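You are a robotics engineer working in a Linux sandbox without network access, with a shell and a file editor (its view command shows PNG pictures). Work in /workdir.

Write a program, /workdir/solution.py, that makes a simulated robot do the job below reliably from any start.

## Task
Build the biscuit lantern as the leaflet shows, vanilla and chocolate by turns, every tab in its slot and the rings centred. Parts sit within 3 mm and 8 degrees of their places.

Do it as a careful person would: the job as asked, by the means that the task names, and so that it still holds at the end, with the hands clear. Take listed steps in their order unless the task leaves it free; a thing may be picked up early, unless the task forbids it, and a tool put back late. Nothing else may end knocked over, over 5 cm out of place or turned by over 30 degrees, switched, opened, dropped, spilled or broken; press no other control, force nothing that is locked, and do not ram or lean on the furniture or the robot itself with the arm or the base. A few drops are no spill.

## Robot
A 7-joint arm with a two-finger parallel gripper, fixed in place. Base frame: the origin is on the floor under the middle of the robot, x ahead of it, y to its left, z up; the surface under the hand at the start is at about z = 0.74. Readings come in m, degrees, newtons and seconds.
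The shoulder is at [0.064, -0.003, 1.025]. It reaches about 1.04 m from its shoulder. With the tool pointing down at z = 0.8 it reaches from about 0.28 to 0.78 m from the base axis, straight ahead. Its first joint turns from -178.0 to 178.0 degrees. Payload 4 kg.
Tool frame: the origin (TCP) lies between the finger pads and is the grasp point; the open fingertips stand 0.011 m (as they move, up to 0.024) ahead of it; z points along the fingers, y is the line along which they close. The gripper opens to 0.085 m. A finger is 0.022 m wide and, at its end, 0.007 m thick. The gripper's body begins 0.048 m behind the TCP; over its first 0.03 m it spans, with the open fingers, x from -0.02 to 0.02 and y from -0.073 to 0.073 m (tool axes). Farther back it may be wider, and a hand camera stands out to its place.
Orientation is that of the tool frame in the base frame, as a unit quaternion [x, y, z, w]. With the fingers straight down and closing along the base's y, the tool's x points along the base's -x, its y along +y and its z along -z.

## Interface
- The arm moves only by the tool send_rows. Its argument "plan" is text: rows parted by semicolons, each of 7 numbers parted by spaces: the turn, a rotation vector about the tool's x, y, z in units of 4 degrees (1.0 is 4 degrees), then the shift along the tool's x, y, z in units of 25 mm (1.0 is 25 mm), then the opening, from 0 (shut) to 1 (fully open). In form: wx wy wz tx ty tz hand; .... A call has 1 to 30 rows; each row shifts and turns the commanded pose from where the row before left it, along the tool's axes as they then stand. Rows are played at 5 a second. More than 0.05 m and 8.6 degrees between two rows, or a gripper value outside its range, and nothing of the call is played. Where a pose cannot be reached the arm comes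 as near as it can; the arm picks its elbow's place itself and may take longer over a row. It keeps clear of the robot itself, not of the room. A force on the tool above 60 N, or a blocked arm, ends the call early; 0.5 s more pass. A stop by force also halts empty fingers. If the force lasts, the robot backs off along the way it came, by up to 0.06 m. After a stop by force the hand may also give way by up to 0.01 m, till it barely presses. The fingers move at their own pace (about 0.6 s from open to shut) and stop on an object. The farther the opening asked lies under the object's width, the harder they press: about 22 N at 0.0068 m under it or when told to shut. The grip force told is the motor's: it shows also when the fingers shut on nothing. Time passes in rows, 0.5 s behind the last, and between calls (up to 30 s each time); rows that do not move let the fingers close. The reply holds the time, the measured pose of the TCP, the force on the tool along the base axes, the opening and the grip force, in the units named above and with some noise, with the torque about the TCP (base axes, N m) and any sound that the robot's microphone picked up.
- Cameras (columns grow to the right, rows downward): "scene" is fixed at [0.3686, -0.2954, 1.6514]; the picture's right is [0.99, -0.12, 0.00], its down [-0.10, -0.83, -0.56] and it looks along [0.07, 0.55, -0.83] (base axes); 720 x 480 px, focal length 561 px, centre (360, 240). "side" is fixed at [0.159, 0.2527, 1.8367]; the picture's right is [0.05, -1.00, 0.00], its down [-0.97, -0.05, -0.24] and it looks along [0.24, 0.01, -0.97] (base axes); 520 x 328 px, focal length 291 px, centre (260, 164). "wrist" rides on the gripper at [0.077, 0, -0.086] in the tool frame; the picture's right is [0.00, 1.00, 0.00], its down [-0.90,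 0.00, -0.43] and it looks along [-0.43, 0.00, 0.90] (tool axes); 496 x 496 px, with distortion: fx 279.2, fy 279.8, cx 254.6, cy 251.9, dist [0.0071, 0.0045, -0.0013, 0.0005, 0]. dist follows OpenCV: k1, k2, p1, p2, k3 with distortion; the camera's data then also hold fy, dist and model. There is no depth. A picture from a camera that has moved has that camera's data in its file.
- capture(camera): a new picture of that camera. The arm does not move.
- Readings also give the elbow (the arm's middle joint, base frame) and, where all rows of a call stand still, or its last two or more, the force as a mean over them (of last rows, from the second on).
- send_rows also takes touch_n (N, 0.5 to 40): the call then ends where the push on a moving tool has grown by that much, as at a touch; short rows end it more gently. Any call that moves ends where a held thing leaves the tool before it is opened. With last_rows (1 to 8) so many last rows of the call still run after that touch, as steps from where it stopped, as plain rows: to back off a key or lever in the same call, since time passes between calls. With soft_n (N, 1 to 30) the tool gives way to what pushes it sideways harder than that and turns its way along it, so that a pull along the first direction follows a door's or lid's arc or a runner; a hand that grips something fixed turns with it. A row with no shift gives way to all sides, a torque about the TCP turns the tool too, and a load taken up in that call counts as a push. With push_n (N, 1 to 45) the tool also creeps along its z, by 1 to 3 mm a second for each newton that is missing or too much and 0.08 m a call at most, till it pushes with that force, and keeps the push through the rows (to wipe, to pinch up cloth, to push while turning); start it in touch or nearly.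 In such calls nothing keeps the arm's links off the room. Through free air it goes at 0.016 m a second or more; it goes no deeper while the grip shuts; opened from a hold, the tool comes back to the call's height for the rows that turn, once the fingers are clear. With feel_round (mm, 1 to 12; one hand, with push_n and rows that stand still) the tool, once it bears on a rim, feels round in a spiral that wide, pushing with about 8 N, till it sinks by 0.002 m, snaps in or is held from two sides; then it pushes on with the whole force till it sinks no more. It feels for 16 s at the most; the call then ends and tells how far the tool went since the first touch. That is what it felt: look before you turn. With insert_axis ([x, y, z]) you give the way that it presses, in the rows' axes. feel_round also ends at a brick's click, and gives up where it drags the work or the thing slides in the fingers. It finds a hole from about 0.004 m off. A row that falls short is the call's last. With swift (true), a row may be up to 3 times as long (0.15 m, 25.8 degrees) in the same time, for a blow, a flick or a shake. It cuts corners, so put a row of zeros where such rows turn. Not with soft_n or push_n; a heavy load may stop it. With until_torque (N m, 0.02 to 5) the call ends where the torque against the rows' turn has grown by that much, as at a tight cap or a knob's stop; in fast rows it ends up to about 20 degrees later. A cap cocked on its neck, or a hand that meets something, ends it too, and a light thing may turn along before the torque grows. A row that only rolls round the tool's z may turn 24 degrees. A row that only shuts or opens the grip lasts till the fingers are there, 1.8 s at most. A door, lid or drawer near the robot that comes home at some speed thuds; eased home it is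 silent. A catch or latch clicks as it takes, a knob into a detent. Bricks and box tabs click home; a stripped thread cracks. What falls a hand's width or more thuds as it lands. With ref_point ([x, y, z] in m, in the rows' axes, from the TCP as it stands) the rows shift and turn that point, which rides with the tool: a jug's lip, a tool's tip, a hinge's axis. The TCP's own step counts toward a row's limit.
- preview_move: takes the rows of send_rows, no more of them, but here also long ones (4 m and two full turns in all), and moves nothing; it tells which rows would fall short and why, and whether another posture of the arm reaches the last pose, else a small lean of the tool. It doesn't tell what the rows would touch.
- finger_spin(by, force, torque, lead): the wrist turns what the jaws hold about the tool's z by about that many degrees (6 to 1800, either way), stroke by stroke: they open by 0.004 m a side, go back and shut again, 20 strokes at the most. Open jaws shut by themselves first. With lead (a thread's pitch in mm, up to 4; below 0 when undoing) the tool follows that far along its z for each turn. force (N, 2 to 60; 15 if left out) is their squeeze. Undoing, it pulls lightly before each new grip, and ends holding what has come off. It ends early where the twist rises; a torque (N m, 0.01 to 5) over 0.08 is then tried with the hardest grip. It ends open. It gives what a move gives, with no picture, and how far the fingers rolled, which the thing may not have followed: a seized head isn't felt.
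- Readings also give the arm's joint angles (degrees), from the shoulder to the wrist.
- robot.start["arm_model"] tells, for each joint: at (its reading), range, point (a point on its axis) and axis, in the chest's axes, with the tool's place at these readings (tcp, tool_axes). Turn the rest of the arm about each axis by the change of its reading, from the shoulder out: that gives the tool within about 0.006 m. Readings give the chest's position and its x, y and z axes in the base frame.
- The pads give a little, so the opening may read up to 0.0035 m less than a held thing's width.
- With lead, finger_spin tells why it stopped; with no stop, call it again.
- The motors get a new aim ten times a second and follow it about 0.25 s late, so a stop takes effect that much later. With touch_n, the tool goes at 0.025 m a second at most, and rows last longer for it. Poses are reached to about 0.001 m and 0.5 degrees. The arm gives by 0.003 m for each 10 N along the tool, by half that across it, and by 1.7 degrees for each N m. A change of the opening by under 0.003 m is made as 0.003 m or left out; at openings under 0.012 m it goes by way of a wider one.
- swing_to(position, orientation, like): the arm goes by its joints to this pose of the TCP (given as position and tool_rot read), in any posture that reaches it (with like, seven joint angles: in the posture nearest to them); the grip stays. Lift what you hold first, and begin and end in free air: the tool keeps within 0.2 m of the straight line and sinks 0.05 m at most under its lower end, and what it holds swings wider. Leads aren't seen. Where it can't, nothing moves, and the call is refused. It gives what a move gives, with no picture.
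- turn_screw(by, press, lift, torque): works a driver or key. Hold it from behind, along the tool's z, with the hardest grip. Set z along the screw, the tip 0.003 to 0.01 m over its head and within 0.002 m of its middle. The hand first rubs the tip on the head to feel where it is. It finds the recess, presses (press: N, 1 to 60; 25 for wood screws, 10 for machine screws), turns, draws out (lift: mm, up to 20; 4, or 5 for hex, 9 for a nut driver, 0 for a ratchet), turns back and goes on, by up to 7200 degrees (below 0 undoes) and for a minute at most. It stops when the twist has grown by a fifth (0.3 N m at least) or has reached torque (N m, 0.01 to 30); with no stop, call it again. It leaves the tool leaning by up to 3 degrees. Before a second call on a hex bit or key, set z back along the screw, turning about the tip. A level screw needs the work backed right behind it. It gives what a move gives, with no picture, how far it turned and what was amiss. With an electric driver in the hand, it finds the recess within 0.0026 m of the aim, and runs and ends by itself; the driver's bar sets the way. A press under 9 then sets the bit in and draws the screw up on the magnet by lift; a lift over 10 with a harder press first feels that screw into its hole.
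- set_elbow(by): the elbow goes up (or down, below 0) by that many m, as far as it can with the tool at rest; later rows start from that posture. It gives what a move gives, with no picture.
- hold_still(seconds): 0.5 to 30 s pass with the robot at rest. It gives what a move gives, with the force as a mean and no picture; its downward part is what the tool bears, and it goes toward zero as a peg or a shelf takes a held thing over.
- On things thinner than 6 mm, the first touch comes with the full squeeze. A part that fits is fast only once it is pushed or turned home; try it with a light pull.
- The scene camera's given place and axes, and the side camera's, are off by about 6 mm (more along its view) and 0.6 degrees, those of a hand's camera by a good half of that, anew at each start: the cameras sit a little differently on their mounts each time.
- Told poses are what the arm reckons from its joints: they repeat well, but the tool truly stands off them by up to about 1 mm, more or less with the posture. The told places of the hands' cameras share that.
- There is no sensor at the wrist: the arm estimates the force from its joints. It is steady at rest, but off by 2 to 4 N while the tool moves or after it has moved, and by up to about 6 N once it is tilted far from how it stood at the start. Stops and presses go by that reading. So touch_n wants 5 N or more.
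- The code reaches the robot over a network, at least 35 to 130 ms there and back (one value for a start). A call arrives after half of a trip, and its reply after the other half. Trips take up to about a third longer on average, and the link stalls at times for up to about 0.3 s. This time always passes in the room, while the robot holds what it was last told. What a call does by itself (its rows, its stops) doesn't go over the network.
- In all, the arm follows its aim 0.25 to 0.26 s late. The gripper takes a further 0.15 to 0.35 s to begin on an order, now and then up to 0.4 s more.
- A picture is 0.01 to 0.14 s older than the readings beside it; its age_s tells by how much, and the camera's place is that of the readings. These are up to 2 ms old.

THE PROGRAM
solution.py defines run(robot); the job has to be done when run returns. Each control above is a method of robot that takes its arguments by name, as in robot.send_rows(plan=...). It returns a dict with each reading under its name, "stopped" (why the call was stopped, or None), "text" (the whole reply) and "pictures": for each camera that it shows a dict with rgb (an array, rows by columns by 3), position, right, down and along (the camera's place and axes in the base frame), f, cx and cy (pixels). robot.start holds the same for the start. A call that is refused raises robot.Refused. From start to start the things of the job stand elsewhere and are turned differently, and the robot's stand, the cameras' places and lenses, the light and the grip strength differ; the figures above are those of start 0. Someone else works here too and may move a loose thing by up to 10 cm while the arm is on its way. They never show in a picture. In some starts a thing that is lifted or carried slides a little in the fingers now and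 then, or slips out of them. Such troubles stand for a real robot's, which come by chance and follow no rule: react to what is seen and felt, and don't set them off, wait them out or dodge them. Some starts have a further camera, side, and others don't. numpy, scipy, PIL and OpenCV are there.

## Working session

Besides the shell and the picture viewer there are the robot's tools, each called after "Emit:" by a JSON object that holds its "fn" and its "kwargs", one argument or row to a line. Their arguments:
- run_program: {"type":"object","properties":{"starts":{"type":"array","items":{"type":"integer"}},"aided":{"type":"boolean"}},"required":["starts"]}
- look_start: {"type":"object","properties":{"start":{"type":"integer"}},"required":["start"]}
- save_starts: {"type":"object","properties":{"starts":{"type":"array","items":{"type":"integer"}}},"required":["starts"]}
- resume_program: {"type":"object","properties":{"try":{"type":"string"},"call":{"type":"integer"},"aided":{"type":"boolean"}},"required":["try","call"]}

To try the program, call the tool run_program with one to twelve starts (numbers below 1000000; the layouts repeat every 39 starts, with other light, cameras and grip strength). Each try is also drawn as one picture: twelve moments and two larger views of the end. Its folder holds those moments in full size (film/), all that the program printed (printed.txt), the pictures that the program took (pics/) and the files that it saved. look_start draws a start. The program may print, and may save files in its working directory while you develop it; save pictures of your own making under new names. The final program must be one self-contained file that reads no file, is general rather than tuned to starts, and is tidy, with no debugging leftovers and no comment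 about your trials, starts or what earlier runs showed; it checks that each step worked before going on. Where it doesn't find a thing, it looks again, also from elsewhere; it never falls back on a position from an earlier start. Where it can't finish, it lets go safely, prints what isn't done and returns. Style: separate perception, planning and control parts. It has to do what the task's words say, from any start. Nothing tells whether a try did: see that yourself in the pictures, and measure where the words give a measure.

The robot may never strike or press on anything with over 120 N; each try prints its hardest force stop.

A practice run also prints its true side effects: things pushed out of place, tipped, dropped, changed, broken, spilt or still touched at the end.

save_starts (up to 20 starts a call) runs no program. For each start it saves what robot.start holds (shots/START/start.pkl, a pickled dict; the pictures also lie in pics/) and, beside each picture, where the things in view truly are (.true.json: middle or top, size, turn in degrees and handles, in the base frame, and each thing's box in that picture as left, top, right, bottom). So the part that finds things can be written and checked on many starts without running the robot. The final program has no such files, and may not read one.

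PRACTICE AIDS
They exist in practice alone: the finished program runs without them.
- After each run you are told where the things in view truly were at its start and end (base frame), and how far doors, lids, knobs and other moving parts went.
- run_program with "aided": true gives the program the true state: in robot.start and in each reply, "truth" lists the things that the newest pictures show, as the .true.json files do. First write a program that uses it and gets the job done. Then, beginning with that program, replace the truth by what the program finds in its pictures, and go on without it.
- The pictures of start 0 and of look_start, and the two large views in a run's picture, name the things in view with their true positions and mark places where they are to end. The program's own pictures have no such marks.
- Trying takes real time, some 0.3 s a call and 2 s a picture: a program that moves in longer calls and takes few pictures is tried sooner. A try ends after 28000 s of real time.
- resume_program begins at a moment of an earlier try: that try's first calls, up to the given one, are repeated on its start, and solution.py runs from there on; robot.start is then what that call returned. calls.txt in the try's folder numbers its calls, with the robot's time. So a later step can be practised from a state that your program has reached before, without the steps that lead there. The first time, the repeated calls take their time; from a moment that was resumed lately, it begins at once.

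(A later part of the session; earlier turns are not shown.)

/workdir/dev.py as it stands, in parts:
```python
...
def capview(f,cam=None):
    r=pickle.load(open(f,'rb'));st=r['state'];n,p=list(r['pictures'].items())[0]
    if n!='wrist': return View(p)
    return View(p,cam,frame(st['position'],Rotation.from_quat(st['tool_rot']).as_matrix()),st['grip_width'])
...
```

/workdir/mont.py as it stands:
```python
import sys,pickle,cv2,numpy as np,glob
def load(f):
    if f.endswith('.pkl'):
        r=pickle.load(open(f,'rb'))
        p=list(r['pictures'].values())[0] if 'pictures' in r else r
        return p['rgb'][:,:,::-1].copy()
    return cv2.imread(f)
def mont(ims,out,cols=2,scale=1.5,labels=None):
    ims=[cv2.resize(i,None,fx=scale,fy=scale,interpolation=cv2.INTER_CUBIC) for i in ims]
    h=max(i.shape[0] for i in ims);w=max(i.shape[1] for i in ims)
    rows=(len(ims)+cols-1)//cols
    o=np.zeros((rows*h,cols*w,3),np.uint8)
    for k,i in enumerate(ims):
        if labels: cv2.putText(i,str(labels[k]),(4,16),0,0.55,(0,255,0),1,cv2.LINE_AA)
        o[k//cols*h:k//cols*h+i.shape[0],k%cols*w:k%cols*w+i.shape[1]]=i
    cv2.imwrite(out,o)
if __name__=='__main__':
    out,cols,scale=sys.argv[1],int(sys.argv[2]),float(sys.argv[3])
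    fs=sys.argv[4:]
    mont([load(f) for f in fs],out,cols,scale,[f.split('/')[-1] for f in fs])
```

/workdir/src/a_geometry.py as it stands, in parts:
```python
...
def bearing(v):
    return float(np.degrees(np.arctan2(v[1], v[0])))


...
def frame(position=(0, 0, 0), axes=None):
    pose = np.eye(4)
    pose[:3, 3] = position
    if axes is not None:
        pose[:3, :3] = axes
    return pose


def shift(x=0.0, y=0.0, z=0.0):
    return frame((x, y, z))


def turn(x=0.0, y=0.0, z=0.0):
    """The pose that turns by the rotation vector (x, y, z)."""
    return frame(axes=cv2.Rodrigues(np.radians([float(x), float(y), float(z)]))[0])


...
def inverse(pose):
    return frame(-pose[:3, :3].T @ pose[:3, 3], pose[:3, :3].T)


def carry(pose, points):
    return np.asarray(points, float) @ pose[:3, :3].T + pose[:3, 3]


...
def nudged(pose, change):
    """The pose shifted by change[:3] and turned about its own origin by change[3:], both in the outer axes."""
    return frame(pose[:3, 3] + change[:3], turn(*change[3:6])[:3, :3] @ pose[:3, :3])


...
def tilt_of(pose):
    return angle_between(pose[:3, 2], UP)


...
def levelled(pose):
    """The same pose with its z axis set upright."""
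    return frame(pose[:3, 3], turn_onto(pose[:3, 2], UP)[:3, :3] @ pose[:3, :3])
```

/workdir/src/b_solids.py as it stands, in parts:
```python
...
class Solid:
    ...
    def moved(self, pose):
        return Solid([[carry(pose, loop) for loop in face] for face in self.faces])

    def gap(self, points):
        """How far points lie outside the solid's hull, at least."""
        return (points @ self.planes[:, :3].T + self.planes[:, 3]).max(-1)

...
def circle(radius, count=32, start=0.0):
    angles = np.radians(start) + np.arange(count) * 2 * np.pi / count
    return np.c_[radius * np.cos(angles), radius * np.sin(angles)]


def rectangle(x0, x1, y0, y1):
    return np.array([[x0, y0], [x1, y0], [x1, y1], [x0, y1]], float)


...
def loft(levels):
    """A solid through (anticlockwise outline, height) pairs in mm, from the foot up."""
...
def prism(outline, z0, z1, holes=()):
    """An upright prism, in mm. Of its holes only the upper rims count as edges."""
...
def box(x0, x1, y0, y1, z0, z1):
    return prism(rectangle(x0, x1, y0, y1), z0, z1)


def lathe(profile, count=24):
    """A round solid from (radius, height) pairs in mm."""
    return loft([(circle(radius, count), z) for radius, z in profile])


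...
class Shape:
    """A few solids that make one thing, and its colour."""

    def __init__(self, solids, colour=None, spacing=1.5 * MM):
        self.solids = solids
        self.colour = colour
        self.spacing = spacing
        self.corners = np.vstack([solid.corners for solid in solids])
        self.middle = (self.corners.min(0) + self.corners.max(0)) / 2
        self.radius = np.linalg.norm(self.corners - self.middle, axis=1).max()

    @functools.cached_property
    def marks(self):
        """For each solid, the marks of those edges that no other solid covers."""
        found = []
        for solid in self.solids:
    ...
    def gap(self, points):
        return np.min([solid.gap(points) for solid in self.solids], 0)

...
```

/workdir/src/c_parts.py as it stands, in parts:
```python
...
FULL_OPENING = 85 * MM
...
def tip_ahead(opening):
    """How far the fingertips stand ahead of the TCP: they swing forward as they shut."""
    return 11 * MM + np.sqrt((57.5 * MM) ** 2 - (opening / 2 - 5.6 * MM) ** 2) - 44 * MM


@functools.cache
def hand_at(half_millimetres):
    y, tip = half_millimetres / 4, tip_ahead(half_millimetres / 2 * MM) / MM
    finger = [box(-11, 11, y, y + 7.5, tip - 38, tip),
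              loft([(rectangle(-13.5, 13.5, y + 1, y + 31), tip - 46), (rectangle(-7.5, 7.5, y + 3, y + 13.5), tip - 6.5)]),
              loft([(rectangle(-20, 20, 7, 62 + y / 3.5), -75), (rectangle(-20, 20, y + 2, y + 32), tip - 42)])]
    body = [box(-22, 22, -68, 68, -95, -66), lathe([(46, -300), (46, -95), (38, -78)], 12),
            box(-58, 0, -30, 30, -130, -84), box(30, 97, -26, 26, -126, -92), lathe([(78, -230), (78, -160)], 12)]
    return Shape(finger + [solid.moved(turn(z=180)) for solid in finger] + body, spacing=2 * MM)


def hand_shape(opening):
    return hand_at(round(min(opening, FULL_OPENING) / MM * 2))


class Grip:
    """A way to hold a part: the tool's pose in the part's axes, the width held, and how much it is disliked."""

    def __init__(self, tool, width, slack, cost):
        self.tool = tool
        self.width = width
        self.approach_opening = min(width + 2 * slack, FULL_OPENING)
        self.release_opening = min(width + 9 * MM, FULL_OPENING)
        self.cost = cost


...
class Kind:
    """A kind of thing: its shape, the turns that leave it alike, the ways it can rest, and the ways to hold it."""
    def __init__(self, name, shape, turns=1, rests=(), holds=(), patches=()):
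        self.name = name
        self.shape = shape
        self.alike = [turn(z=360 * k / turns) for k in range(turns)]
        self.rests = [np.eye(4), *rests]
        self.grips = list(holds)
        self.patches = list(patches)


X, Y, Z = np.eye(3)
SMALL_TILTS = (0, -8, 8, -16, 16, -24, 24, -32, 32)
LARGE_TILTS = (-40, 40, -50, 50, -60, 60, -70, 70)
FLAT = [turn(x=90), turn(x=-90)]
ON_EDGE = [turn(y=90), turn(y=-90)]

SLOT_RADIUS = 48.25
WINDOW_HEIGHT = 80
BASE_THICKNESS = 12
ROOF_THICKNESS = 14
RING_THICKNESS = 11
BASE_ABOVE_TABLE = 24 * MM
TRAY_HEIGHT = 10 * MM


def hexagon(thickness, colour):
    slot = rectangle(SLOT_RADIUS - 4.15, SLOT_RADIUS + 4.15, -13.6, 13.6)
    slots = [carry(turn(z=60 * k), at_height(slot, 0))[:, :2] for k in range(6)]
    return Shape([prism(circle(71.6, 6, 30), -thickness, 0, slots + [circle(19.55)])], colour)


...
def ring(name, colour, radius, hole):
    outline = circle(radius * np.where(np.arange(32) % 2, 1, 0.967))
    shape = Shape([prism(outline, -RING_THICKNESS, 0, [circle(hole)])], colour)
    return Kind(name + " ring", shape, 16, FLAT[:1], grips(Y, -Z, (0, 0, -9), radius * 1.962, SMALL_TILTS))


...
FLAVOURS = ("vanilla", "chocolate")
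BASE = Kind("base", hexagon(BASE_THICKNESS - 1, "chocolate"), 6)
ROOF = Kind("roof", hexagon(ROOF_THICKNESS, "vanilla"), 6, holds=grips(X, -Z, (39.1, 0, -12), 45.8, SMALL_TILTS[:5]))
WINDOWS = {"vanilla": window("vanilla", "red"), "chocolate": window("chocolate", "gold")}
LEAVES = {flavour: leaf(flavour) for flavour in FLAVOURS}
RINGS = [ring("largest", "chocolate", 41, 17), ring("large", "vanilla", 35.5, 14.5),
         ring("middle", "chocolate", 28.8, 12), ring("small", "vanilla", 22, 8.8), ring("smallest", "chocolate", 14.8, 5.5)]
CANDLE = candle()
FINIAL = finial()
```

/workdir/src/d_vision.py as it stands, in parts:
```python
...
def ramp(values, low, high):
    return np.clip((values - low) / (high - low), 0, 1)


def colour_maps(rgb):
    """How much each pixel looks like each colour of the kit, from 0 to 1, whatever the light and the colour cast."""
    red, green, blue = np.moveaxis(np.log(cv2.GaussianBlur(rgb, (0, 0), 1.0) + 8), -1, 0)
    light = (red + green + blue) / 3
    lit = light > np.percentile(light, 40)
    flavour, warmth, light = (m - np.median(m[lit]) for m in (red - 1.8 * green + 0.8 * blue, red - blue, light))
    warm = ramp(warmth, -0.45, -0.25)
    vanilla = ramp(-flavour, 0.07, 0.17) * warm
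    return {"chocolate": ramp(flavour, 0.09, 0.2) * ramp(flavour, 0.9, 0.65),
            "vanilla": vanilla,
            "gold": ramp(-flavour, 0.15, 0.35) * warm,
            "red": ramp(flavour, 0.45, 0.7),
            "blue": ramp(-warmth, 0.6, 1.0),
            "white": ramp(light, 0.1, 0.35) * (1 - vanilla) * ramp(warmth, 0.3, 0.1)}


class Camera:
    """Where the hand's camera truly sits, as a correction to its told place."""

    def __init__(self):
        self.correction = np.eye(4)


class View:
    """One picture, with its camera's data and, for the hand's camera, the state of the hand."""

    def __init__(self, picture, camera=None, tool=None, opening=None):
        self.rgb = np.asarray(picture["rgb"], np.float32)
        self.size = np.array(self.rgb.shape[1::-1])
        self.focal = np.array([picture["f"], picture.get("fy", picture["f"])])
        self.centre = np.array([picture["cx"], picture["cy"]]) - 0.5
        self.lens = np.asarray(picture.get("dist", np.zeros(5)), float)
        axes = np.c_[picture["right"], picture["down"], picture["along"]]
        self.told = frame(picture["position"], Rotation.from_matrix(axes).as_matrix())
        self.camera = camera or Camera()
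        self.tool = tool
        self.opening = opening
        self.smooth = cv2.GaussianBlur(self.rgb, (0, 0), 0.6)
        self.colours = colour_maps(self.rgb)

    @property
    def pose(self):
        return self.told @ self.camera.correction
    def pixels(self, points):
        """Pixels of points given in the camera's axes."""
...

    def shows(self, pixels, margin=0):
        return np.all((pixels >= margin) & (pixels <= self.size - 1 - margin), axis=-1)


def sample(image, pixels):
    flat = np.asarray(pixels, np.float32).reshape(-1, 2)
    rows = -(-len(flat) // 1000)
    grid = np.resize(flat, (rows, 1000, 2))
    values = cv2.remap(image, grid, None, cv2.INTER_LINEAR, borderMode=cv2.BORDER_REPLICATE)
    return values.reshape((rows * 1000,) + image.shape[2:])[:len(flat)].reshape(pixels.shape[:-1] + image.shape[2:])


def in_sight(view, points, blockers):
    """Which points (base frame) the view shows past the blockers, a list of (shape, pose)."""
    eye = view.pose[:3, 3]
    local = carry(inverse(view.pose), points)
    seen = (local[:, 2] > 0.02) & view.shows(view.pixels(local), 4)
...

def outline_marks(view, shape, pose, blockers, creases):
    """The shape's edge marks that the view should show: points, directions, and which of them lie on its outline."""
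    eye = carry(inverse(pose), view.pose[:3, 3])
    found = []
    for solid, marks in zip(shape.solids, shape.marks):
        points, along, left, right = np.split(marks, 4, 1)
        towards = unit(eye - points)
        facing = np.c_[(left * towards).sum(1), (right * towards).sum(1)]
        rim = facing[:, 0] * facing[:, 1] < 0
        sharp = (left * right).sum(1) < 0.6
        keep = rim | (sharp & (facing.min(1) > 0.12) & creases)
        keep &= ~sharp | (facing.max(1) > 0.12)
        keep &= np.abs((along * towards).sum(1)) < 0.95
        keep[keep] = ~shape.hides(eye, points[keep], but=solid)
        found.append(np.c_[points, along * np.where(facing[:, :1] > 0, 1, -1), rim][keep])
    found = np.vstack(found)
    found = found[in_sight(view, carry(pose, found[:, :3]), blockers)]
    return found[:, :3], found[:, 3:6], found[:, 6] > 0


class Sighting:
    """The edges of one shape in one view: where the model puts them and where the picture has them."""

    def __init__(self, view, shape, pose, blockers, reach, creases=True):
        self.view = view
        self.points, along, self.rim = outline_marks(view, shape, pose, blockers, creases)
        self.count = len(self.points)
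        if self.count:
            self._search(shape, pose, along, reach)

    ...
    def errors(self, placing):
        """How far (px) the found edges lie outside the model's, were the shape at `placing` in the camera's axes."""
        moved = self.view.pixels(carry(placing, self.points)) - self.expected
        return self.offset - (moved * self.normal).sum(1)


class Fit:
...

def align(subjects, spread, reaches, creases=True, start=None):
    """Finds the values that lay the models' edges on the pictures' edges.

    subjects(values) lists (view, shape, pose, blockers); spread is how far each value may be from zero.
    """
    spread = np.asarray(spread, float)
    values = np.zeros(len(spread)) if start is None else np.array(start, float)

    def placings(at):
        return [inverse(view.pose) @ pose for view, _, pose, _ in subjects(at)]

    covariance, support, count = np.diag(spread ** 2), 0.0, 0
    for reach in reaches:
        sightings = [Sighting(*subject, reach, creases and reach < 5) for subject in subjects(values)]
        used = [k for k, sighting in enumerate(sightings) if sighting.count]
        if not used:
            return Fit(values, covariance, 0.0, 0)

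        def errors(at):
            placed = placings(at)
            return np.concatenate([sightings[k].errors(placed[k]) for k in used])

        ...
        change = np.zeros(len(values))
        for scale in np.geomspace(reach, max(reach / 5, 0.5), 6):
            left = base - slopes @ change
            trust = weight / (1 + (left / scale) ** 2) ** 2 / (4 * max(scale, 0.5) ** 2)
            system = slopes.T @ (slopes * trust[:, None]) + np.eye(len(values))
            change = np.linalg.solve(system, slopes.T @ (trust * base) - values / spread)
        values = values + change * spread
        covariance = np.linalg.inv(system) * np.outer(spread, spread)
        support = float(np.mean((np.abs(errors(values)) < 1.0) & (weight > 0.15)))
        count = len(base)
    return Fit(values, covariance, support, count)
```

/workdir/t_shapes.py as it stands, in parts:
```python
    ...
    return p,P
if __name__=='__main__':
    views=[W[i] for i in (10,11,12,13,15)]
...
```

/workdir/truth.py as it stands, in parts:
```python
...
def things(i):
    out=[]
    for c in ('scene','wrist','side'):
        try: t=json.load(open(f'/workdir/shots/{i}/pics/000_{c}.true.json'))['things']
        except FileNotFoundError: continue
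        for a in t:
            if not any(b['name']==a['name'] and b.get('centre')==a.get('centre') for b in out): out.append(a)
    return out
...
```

View /workdir/v/a.png

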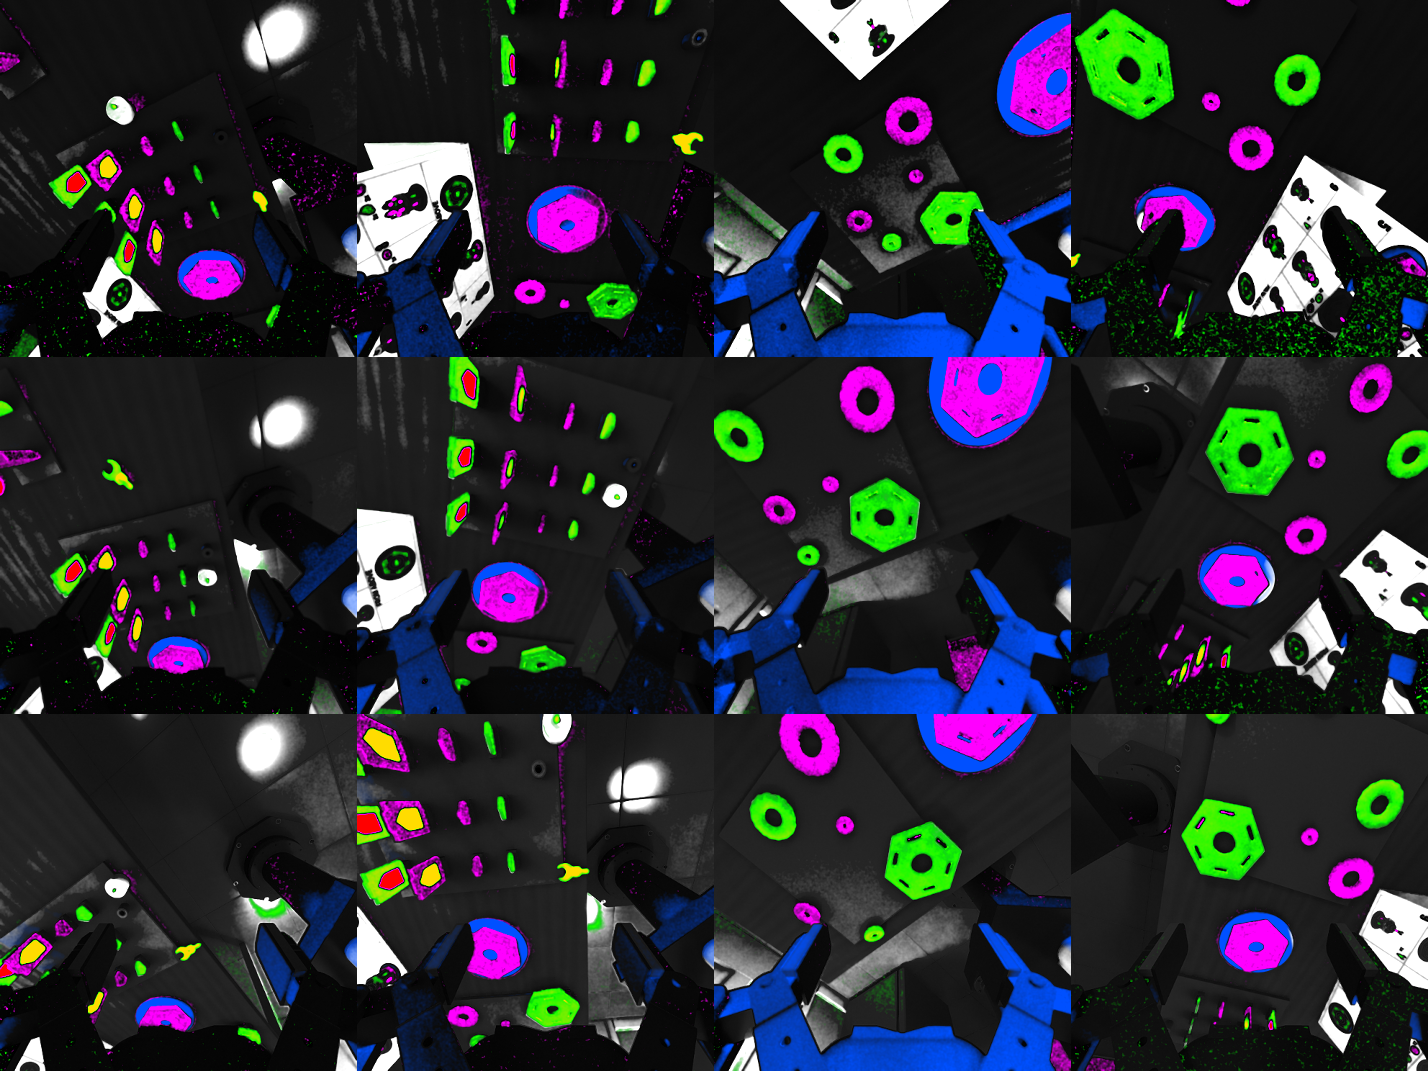

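```bash
cd /workdir; python3 - <<'EOF'
s=open('src/d_vision.py').read()
a=s.index('def colour_maps');b=s.index('class View')
s=s[:a]+'''class Camera:
    """What has been learnt about one camera: the error of its told place, and its colour cast."""

    def __init__(self):
        self.correction = np.eye(4)
        self.casts = []

    def colour_maps(self, rgb):
        """How much each pixel looks like each colour of the kit, from 0 to 1, whatever the light."""
        red, green, blue = np.moveaxis(np.log(cv2.GaussianBlur(rgb, (0, 0), 1.0) + 8), -1, 0)
        light = (red + green + blue) / 3
        flavour, warmth = red - 1.8 * green + 0.8 * blue, red - blue
        lit = light > np.percentile(light, 40)
        if len(self.casts) < 9:
            self.casts.append(np.median(flavour[lit]))
        flavour, warmth, light = flavour - np.median(self.casts), warmth - np.median(warmth[lit]), light - np.median(light[lit])
        vanilla = ramp(-flavour, 0.07, 0.17) * ramp(warmth, -0.55, -0.35)
        return {"chocolate": ramp(flavour, 0.09, 0.2) * ramp(flavour, 0.9, 0.65),
                "vanilla": vanilla,
                "gold": ramp(-flavour, 0.17, 0.37) * vanilla,
                "red": ramp(flavour, 0.45, 0.7),
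                "blue": ramp(-warmth, 0.6, 1.0),
                "white": ramp(light, 0.1, 0.35) * (1 - vanilla) * ramp(warmth, 0.3, 0.1)}


'''+s[b:]
s=s.replace("self.colours = colour_maps(self.rgb)","self.colours = self.camera.colour_maps(self.rgb)")
s=s.replace('''    def shows(self, pixels, margin=0):
        return np.all((pixels >= margin) & (pixels <= self.size - 1 - margin), axis=-1)
''','''    def shows(self, pixels, margin=0):
        return np.all((pixels >= margin) & (pixels <= self.size - 1 - margin), axis=-1)

    def hand(self):
        """The hand as a thing that blocks this view: a list of (shape, pose)."""
        return [] if self.tool is None else [(fingers_shape(self.opening), self.tool)]

    def silhouette(self, shape, pose):
        """The pixels that a shape covers, holes and hollows included."""
        mask = np.zeros(self.rgb.shape[:2], np.uint8)
        for solid in shape.solids:
            corners = carry(inverse(self.pose) @ pose, solid.corners)
            if corners[:, 2].min() > 0.005:
                cv2.fillConvexPoly(mask, cv2.convexHull(self.pixels(corners).clip(-3000, 3000).round().astype(np.int32)), 1)
        return mask
''')
s=s.replace("support = float(np.mean((np.abs(errors(values)) < 1.0) & (weight > 0.15)))","support = float(np.mean(np.exp(-(errors(values) / 1.2) ** 2) * ramp(weight, 0.05, 0.3)))")
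s=s.replace("keep = rim | (sharp & (facing.min(1) > 0.12) & creases)","keep = rim | (sharp & (facing.min(1) > 0.12) & creases & shape.crisp)")
s=s.replace('''def align(subjects, spread, reaches, creases=True, start=None):''','''def align(subjects, spread, reaches):''')
s=s.replace("values = np.zeros(len(spread)) if start is None else np.array(start, float)","values = np.zeros(len(spread))")
s=s.replace("Sighting(*subject, reach, creases and reach < 5)","Sighting(*subject, reach)")
s=s.replace("def __init__(self, view, shape, pose, blockers, reach, creases=True):","def __init__(self, view, shape, pose, blockers, reach):")
s=s.replace("outline_marks(view, shape, pose, blockers, creases)\n        self.count","outline_marks(view, shape, pose, blockers, creases=reach < 5)\n        self.count")
open('src/d_vision.py','w').write(s)

s=open('src/b_solids.py').read()
s=s.replace('''    """A few solids that make one thing, and its colour."""

    def __init__(self, solids, colour=None, spacing=1.5 * MM):
        self.solids = solids
        self.colour = colour
        self.spacing = spacing
''','''    """A few solids that make one thing, its colour, and whether its edges are crisp or rounded."""

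    def __init__(self, solids, colour=None, spacing=1.5 * MM, crisp=True):
        self.solids = solids
        self.colour = colour
        self.spacing = spacing
        self.crisp = crisp
''')
open('src/b_solids.py','w').write(s)

s=open('src/c_parts.py').read()
a=s.index('@functools.cache\ndef hand_at');b=s.index('class Grip')
s=s[:a]+'''@functools.cache
def fingers_at(half_millimetres):
    y, tip = half_millimetres / 4, tip_ahead(half_millimetres / 2 * MM) / MM
    finger = [box(-11, 11, y, y + 7.5, tip - 38, tip),
              loft([(rectangle(-13.5, 13.5, y + 1, y + 31), tip - 46), (rectangle(-7.5, 7.5, y + 3, y + 13.5), tip - 6.5)]),
              loft([(rectangle(-20, 20, 7, 62 + y / 3.5), -72), (rectangle(-20, 20, y + 2, y + 32), tip - 42)])]
    return Shape(finger + [solid.moved(turn(z=180)) for solid in finger] + [box(-22, 22, -68, 68, -90, -64)])


def fingers_shape(opening):
    return fingers_at(round(min(opening, FULL_OPENING) / MM * 2))


WRIST = Shape([lathe([(46, -300), (46, -95), (38, -78)], 12), box(-58, 0, -30, 30, -130, -84),
               box(30, 97, -26, 26, -126, -78), lathe([(78, -230), (78, -160)], 12)], spacing=3 * MM)


'''+s[b:]
s=s.replace("[circle(hole)])], colour)","[circle(hole)])], colour, crisp=False)")
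s=s.replace('''        self.patches = list(patches)
''','''        self.patches = list(patches)
        self.colours = {shape.colour, *(colour for colour, _ in patches)} - {None}

    @functools.cached_property
    def probes(self):
        """A few points on the thing, by colour; a patch is a solid within which it has another colour."""
        coloured = [(self.shape.colour, solid) for solid in self.shape.solids if self.shape.colour] + self.patches
        points = {colour: [] for colour in self.colours}
        for k, (colour, solid) in enumerate(coloured):
            skin = solid.skin(self.shape.radius / 12)[len(solid.corners):]
            for other, patch in coloured[k + 1:]:
                skin = skin[(other == colour) | (patch.gap(skin) > 0.5 * MM)]
            points[colour] += list(skin)
        total = sum(map(len, points.values()))
        return [(colour, np.random.default_rng(0).permutation(found)[:12 + 70 * len(found) // total])
                for colour, found in sorted(points.items())]
''')
s=s.replace('''BASE = Kind("base", hexagon(BASE_THICKNESS - 1, "chocolate"), 6)
''','''PLATE_RIM = [box(66, 74, -14, 14, -9, -8).moved(turn(z=60 * k)) for k in range(6)]
BASE = Kind("base", hexagon(BASE_THICKNESS - 1, "chocolate"), 6, patches=[("blue", solid) for solid in PLATE_RIM])
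''')
s+='''# The rack holds windows and leaves upright in sockets. Its y points to the back of the table, its z = 0 on the table.

RACK_ROWS = [(WINDOWS["vanilla"], 98.7), (WINDOWS["chocolate"], 33.7), (LEAVES["chocolate"], -36.3), (LEAVES["vanilla"], -96.3)]
RACK_PLACES = [(kind, shift(x * MM, y * MM, 22 * MM)) for kind, y in RACK_ROWS for x in (-85, 0, 85)]
RACK = Kind("rack", Shape([box(-120, 120, -175, 135, 0, 10)], spacing=4 * MM),
            patches=[(colour, solid.moved(place)) for kind, place in RACK_PLACES
                     for colour, solid in [(kind.shape.colour, kind.shape.solids[0])] + kind.patches])
SOCKET = Kind("socket", Shape([prism(rectangle(-18.5, 18.5, -9, 9), -12, 0, [rectangle(-13.6, 13.6, -4.2, 4.2)])]), 2)
HOLDER = Kind("holder", Shape([prism(circle(10.5, 16), 10, 32, [circle(4.8, 16)])]))
HOLDER_PLACE = shift(35 * MM, -150 * MM)
LEAFLET = Kind("leaflet", Shape([box(-205, 205, 0, 1, 0, 290).moved(turn(x=-30))], "white", 5 * MM))


'''
open('src/c_parts.py','w').write(s)
EOF
cat > src/e_search.py <<'EOF'
# ======================================================================================================================
# Perception: finding things
# ======================================================================================================================

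class Thing:
    """A thing of some kind, and its pose where that is known."""

    def __init__(self, kind, pose=None):
        self.kind = kind
        self.shape = kind.shape
        self.pose = pose

    @property
    def middle(self):
        return carry(self.pose, self.shape.middle)


class Evidence:
    """Where some views show a kind's colours that no known thing accounts for."""

    def __init__(self, kind, views, known):
        self.kind = kind
        self.views = views
        self.maps = []
        for view in views:
            open_ = np.ones(view.rgb.shape[:2], np.float32)
            for thing in known:
                if thing.kind.colours and thing.shape.colour:
                    coloured = cv2.dilate(np.max([view.colours[c] for c in thing.kind.colours], 0), np.ones((5, 5)))
                    open_ *= 1 - coloured * cv2.dilate(view.silhouette(thing.shape, thing.pose), np.ones((7, 7)))
            for shape, pose in view.hand():
                open_ *= 1 - cv2.dilate(view.silhouette(shape, pose), np.ones((9, 9)))
            open_[[0, -1]] = open_[:, [0, -1]] = 0
            self.maps.append({c: np.dstack([view.colours[c] * open_, open_]) for c in kind.colours})

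    def share(self, colour, points):
        """For groups of points (last but one axis), the share that falls on the colour, over all views."""
        total = np.zeros(points.shape[:-2] + (2,))
        for view, maps in zip(self.views, self.maps):
            back = inverse(view.pose)
            ahead = carry(back, points[..., 0, :])
            near = (ahead[..., 2] > 0.03) & view.shows(view.pixels(ahead), -150)
            if near.any():
                total[near] += sample(maps[colour], view.pixels(carry(back, points[near]))).mean(-2)
        return total[..., 0] / (total[..., 1] + 0.3)

    def score(self, axes, middles):
        """How well the kind, turned and placed in each of these ways, lies on its colours."""
        counts = [len(points) for _, points in self.kind.probes]
        shares = [self.share(colour, np.einsum("nij,mj->nmi", axes, points - self.kind.shape.middle) + middles[:, None])
                  for colour, points in self.kind.probes]
        return np.average(shares, 0, counts)

    def seeds(self, levels, count, around, within):
        """The likeliest spots for the kind's middle, near a point and at these heights."""
        cell = 4 * MM
        steps = np.arange(-within, within, cell)
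        grid = np.stack(np.meshgrid(steps, steps, indexing="ij"), -1) + around[:2]
        size = max(3, int(self.kind.shape.radius / cell) | 1)
        colour = max(self.kind.probes, key=lambda probe: len(probe[1]))[0]
        found = []
        for z in levels:
            spots = np.dstack([grid, np.full(grid.shape[:2], z)])
            share = cv2.GaussianBlur(self.share(colour, spots[:, :, None]) ** 2, (0, 0), size / 2.5)
            peaks = (share == cv2.dilate(share, np.ones((2 * size + 1,) * 2))) & (share > 0.02)
            found += zip(share[peaks], spots[peaks])
        seeds = []
        for _, spot in sorted(found, key=lambda peak: -peak[0]):
            if all(np.linalg.norm(spot - seed) > self.kind.shape.radius for seed in seeds):
                seeds.append(spot)
        return seeds[:count]

    def swarm(self, seed, rest, floors, rng):
        """The best pose near the seed: resting in one way on one of the floors, or, with no rest given, in any way."""
        shape, count = self.kind.shape, 300 if rest is not None and self.kind.shape.radius < 0.1 else 1500
        middles = seed + rng.normal(0, shape.radius * 0.4, (count, 3))
        if rest is None:
            axes = Rotation.random(count, rng).as_matrix()
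            freedom = np.ones(6)
        else:
            axes = Rotation.from_euler("z", rng.uniform(0, 2 * np.pi, (count, 1))).as_matrix() @ rest[:3, :3]
            middles[:, 2] = rng.choice(floors, count) - ((shape.corners - shape.middle) @ rest[2, :3]).min()
            freedom = np.array([1, 1, 0, 0, 0, 1.0])
        for step in np.geomspace(0.2, 0.015, 7):
            scores = self.score(axes, middles)
            best = np.argsort(-scores)[np.arange(count) % (count // 12)]
            change = rng.normal(0, step, (count, 6)) * freedom
            change[:count // 12] = 0
            axes = Rotation.from_rotvec(change[:, 3:] * 1.5).as_matrix() @ axes[best]
            middles = middles[best] + change[:, :3] * shape.radius
        return scores.max(), frame(middles[0], axes[0]) @ shift(*-shape.middle)


def spread(across, up, tilt, yaw):
    """How unsure a pose is, in mm and degrees."""
    return np.array([across * MM, across * MM, up * MM, tilt, tilt, yaw])


class Scene:
    """What is known about the table and the things on it."""

    def __init__(self):
        self.table = 0.74
        self.things = []
        self.rng = np.random.default_rng(1)

    def add(self, kind, pose=None):
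        self.things.append(Thing(kind, pose))
        return self.things[-1]

    def known(self, *but):
        return [thing for thing in self.things if thing.pose is not None and thing not in but]

    def blockers(self, view, *but):
        return view.hand() + [(thing.shape, thing.pose) for thing in self.known(*but)]

    def floors(self):
        return [self.table, self.table + TRAY_HEIGHT]

    def fit(self, thing, pose, views, unsure, reaches):
        """The thing's pose near the given one that agrees best with the views' edges, and the fit's support."""
        pivot = shift(*thing.shape.middle)
        blockers = [self.blockers(view, thing) for view in views]

        def posed(values):
            return nudged(pose @ pivot, values) @ inverse(pivot)

        fit = align(lambda values: [(view, thing.shape, posed(values), blocked) for view, blocked in zip(views, blockers)],
                    unsure, reaches)
        return posed(fit.values), fit.support * min(1.0, fit.count / 60)

    def locate(self, thing, evidence, seed, floors, anyhow=False):
        """The thing's pose near the seed, tried in each way that it can rest, and its support."""
        rests = thing.kind.rests + [None] * 3 * anyhow
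        guesses = sorted((evidence.swarm(seed, rest, floors, self.rng) for rest in rests), key=lambda guess: -guess[0])
        fits = [self.fit(thing, pose, evidence.views, spread(6, 5, 12, 15), (7, 5, 3, 2, 2))
                for score, pose in guesses[:4] if score > max(0.25, guesses[0][0] - 0.15)]
        return max(fits, key=lambda fit: fit[1], default=(None, 0.0))

    def search(self, thing, views, around, within, levels=(), anyhow=False):
        """Places where the views may show the thing: a list of (pose, support), the best first."""
        evidence = Evidence(thing.kind, views, self.known(thing))
        floors = self.floors() + list(levels)
        heights = [floor + rise for floor in floors[1:] for rise in {0.004, min(0.035, thing.shape.middle[2])} if rise > 0]
        found = [self.locate(thing, evidence, seed, floors, anyhow) for seed in evidence.seeds(heights, 6, around, within)]
        return sorted((fit for fit in found if fit[0] is not None), key=lambda fit: -fit[1])


EOF
cat > t_s.py <<'EOF'
from dev import *
import time,truth
def survey(n,run='010'):
    cam=Camera();V=[capview(f,cam) for f in sorted(glob.glob('runs/%s_start%d/cap_*.pkl'%(run,n)))]
    return cam,[v for v in V if v.tool is not None]
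def show(p): return '%s yaw %.1f tilt %.1f'%((p[:3,3]*1e3).round(1),bearing(p[:3,0]),tilt_of(p))
if __name__=='__main__':
  for n in map(int,sys.argv[1:]):
    cam,V=survey(n);S=Scene();C=np.array([.35,0,0.]);t=time.time()
    base=S.add(BASE);r=S.search(base,V,C,0.85,[0.753]);base.pose=r[0][0];print(n,'base',[(show(p),round(s,2)) for p,s in r],round(time.time()-t,1))
    B0=levelled(base.pose)
    def subj(x):
        cam.correction=nudged(np.eye(4),x[:6]);return [(v,BASE.shape,nudged(B0,x[6:]),v.hand()) for v in V]
    f=align(subj,[.004,.004,.008,.5,.5,.5,.01,.01,.005,.1,.1,5],[8,5,3,2,2]);subj(f.values);base.pose=nudged(B0,f.values[6:]);print(f.values[:6]*([1e3]*3+[1]*3),show(base.pose),f.support)
    ev=Evidence(RACK,V,S.known());g=[ev.swarm(s,np.eye(4),[.74],S.rng) for s in ev.seeds([.79],5,C,.85)];print([(round(s,2),show(p)) for s,p in g],round(time.time()-t,1))
    R=max(g,key=lambda a:a[0])[1]
    f=align(lambda x:[(v,k.shape,nudged(R,x)@pl,v.hand()) for v in V for k,pl in RACK_PLACES],spread(8,1,.1,4),(8,5,3,2));R=nudged(R,f.values);print('rack',show(R),f.support,round(time.time()-t,1))
    S.add(RACK,R)
    for k,pl in RACK_PLACES:S.add(k,R@pl);S.add(SOCKET,R@pl)
    T=truth.things(n);print('  true',np.mean([a['centre'] for a in T if 'wind' in a['name'] or 'leaf' in a['name']],0)*1e3,[(a['name'][:9],a['centre'],a['yaw'],a['tilt']) for a in T if not('wind' in a['name'] or 'leaf' in a['name'])])
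    for k in [ROOF]+RINGS+[CANDLE,FINIAL]:
        th=S.add(k);r=S.search(th,V,base.pose[:3,3],.6)
        if r: th.pose=r[0][0]
        print('  ',k.name,show(th.pose) if r else None,[round(s,2) for p,s in r],round(time.time()-t,1))
    pickle.dump((cam.correction,[(t.kind.name,t.pose) for t in S.things]),open('sv%d.pkl'%n,'wb'))
EOF
python3 t_s.py 28 26
```

```text
28 base [('[420.3 -49.2 762.4] yaw 179.7 tilt 0.9', 0.67), ('[-172.1  246.7  752.8] yaw -18.8 tilt 5.8', 0.38), ('[-200.1 -483.9  764. ] yaw 7.8 tilt 1.5', 0.35), ('[511.9 163.3 762.3] yaw 89.1 tilt 5.0', 0.34)] 1.9
[ 0.557  1.641  0.208  0.1    0.115 -0.35 ] [419.6 -49.6 762.8] yaw 180.0 tilt 0.2 0.9428360900635828
[(np.float64(0.16), '[-184.3 -461.3  740. ] yaw -27.3 tilt 0.0'), (np.float64(0.13), '[-100.3  184.7  740. ] yaw 120.0 tilt 0.0'), (np.float64(0.21), '[188.8 152.3 740. ] yaw 98.9 tilt 0.0')] 4.4
rack [188.9 151.6 739.9] yaw 99.6 tilt 0.0 0.2827835741142854 5.0
  true [ 417.417 -335.75   787.   ] [('battery c', [0.386, -0.49, 0.769], -76.0, 27), ('roof bisc', [0.285, 0.203, 0.757], -67.0, 0), ('largest r', [0.504, 0.168, 0.755], -159.0, 0), ('large rin', [0.525, 0.296, 0.755], -71.0, 0)]
   roof [284.4 203.2 762.4] yaw -156.9 tilt 0.3 [0.88, 0.29, 0.18] 6.4
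   largest ring [503.5 168.6 759.5] yaw -47.0 tilt 0.7 [0.73, 0.47, 0.44, 0.36, 0.34] 8.7
   large ring [525.1 296.2 758.8] yaw -160.4 tilt 0.7 [0.6, 0.37, 0.37, 0.33, 0.31, 0.27] 10.9
   middle ring [395.1 369.7 759.5] yaw -27.2 tilt 2.7 [0.74, 0.57, 0.54, 0.45, 0.34, 0.33] 12.8
   small ring [308.4 347.9 758.8] yaw -151.9 tilt 1.9 [0.68, 0.58, 0.56, 0.53, 0.42, 0.24] 14.9
   smallest ring [412.3 213.9 760.1] yaw -58.2 tilt 7.8 [0.78, 0.6, 0.58, 0.52, 0.52, 0.28] 16.7
   candle [ 385.5 -492.6  774. ] yaw 18.9 tilt 152.9 [0.86, 0.38, 0.36, 0.34, 0.34, 0.31] 22.4
   finial [ 239.4 -232.8  765.8] yaw -101.4 tilt 0.4 [0.83, 0.46, 0.46, 0.43] 26.1
26 base [('[331.7 402.2 758.4] yaw 164.9 tilt 0.8', 0.79), ('[ 285.1 -509.3  753.4] yaw -47.5 tilt 5.2', 0.37), ('[273.3 537.  754.9] yaw 164.2 tilt 4.2', 0.32), ('[-279.5  -18.8  751.4] yaw 166.0 tilt 7.1', 0.32)] 1.5
[ 1.849 -0.285 -0.879 -0.065 -0.181 -0.193] [331.7 402.1 759.5] yaw 164.9 tilt 0.1 0.8422663556138372
[(np.float64(0.14), '[-253.6   36.2  740. ] yaw -76.1 tilt 0.0'), (np.float64(0.13), '[ 288.1 -482.6  740. ] yaw 34.9 tilt 0.0'), (np.float64(0.16), '[132.1 583.1 740. ] yaw -45.1 tilt 0.0')] 3.4
rack [130.6 583.6 740.8] yaw -45.8 tilt 0.0 0.26044507963059366 4.1
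  true [528.25  200.917 787.   ] [('battery c', [0.418, 0.108, 0.774], -121.0, 0), ('roof bisc', [0.088, 0.476, 0.757], -44.0, 0), ('largest r', [0.249, 0.557, 0.755], 89.0, 0), ('large rin', [0.133, 0.733, 0.755], 102.0, 0)]
   roof [ 87.6 475.5 760. ] yaw -133.9 tilt 0.1 [0.76, 0.33] 5.2
   largest ring [248.5 556.5 756.6] yaw 20.8 tilt 1.6 [0.72, 0.46, 0.42, 0.4, 0.34] 7.2
   large ring [132.2 732.9 761.1] yaw -123.4 tilt 11.6 [0.56, 0.39, 0.38, 0.37, 0.35, 0.31] 9.3
   middle ring [ 32.  660.8 757.4] yaw 140.1 tilt 1.7 [0.71, 0.47, 0.45, 0.41, 0.35] 11.1
   small ring [-44.4 595.2 755.8] yaw 160.4 tilt 3.5 [0.73, 0.59, 0.54, 0.51, 0.48, 0.4] 13.3
   smallest ring [111.9 583.4 756.3] yaw -172.4 tilt 7.0 [0.72, 0.5, 0.42, 0.39, 0.39, 0.3] 15.2
   candle [416.9 107.7 777.5] yaw -111.5 tilt 179.3 [0.85, 0.43, 0.43, 0.35, 0.31, 0.26] 20.5
   finial [639.4  15.9 747.4] yaw 79.0 tilt 101.5 [0.68, 0.38] 23.1
```

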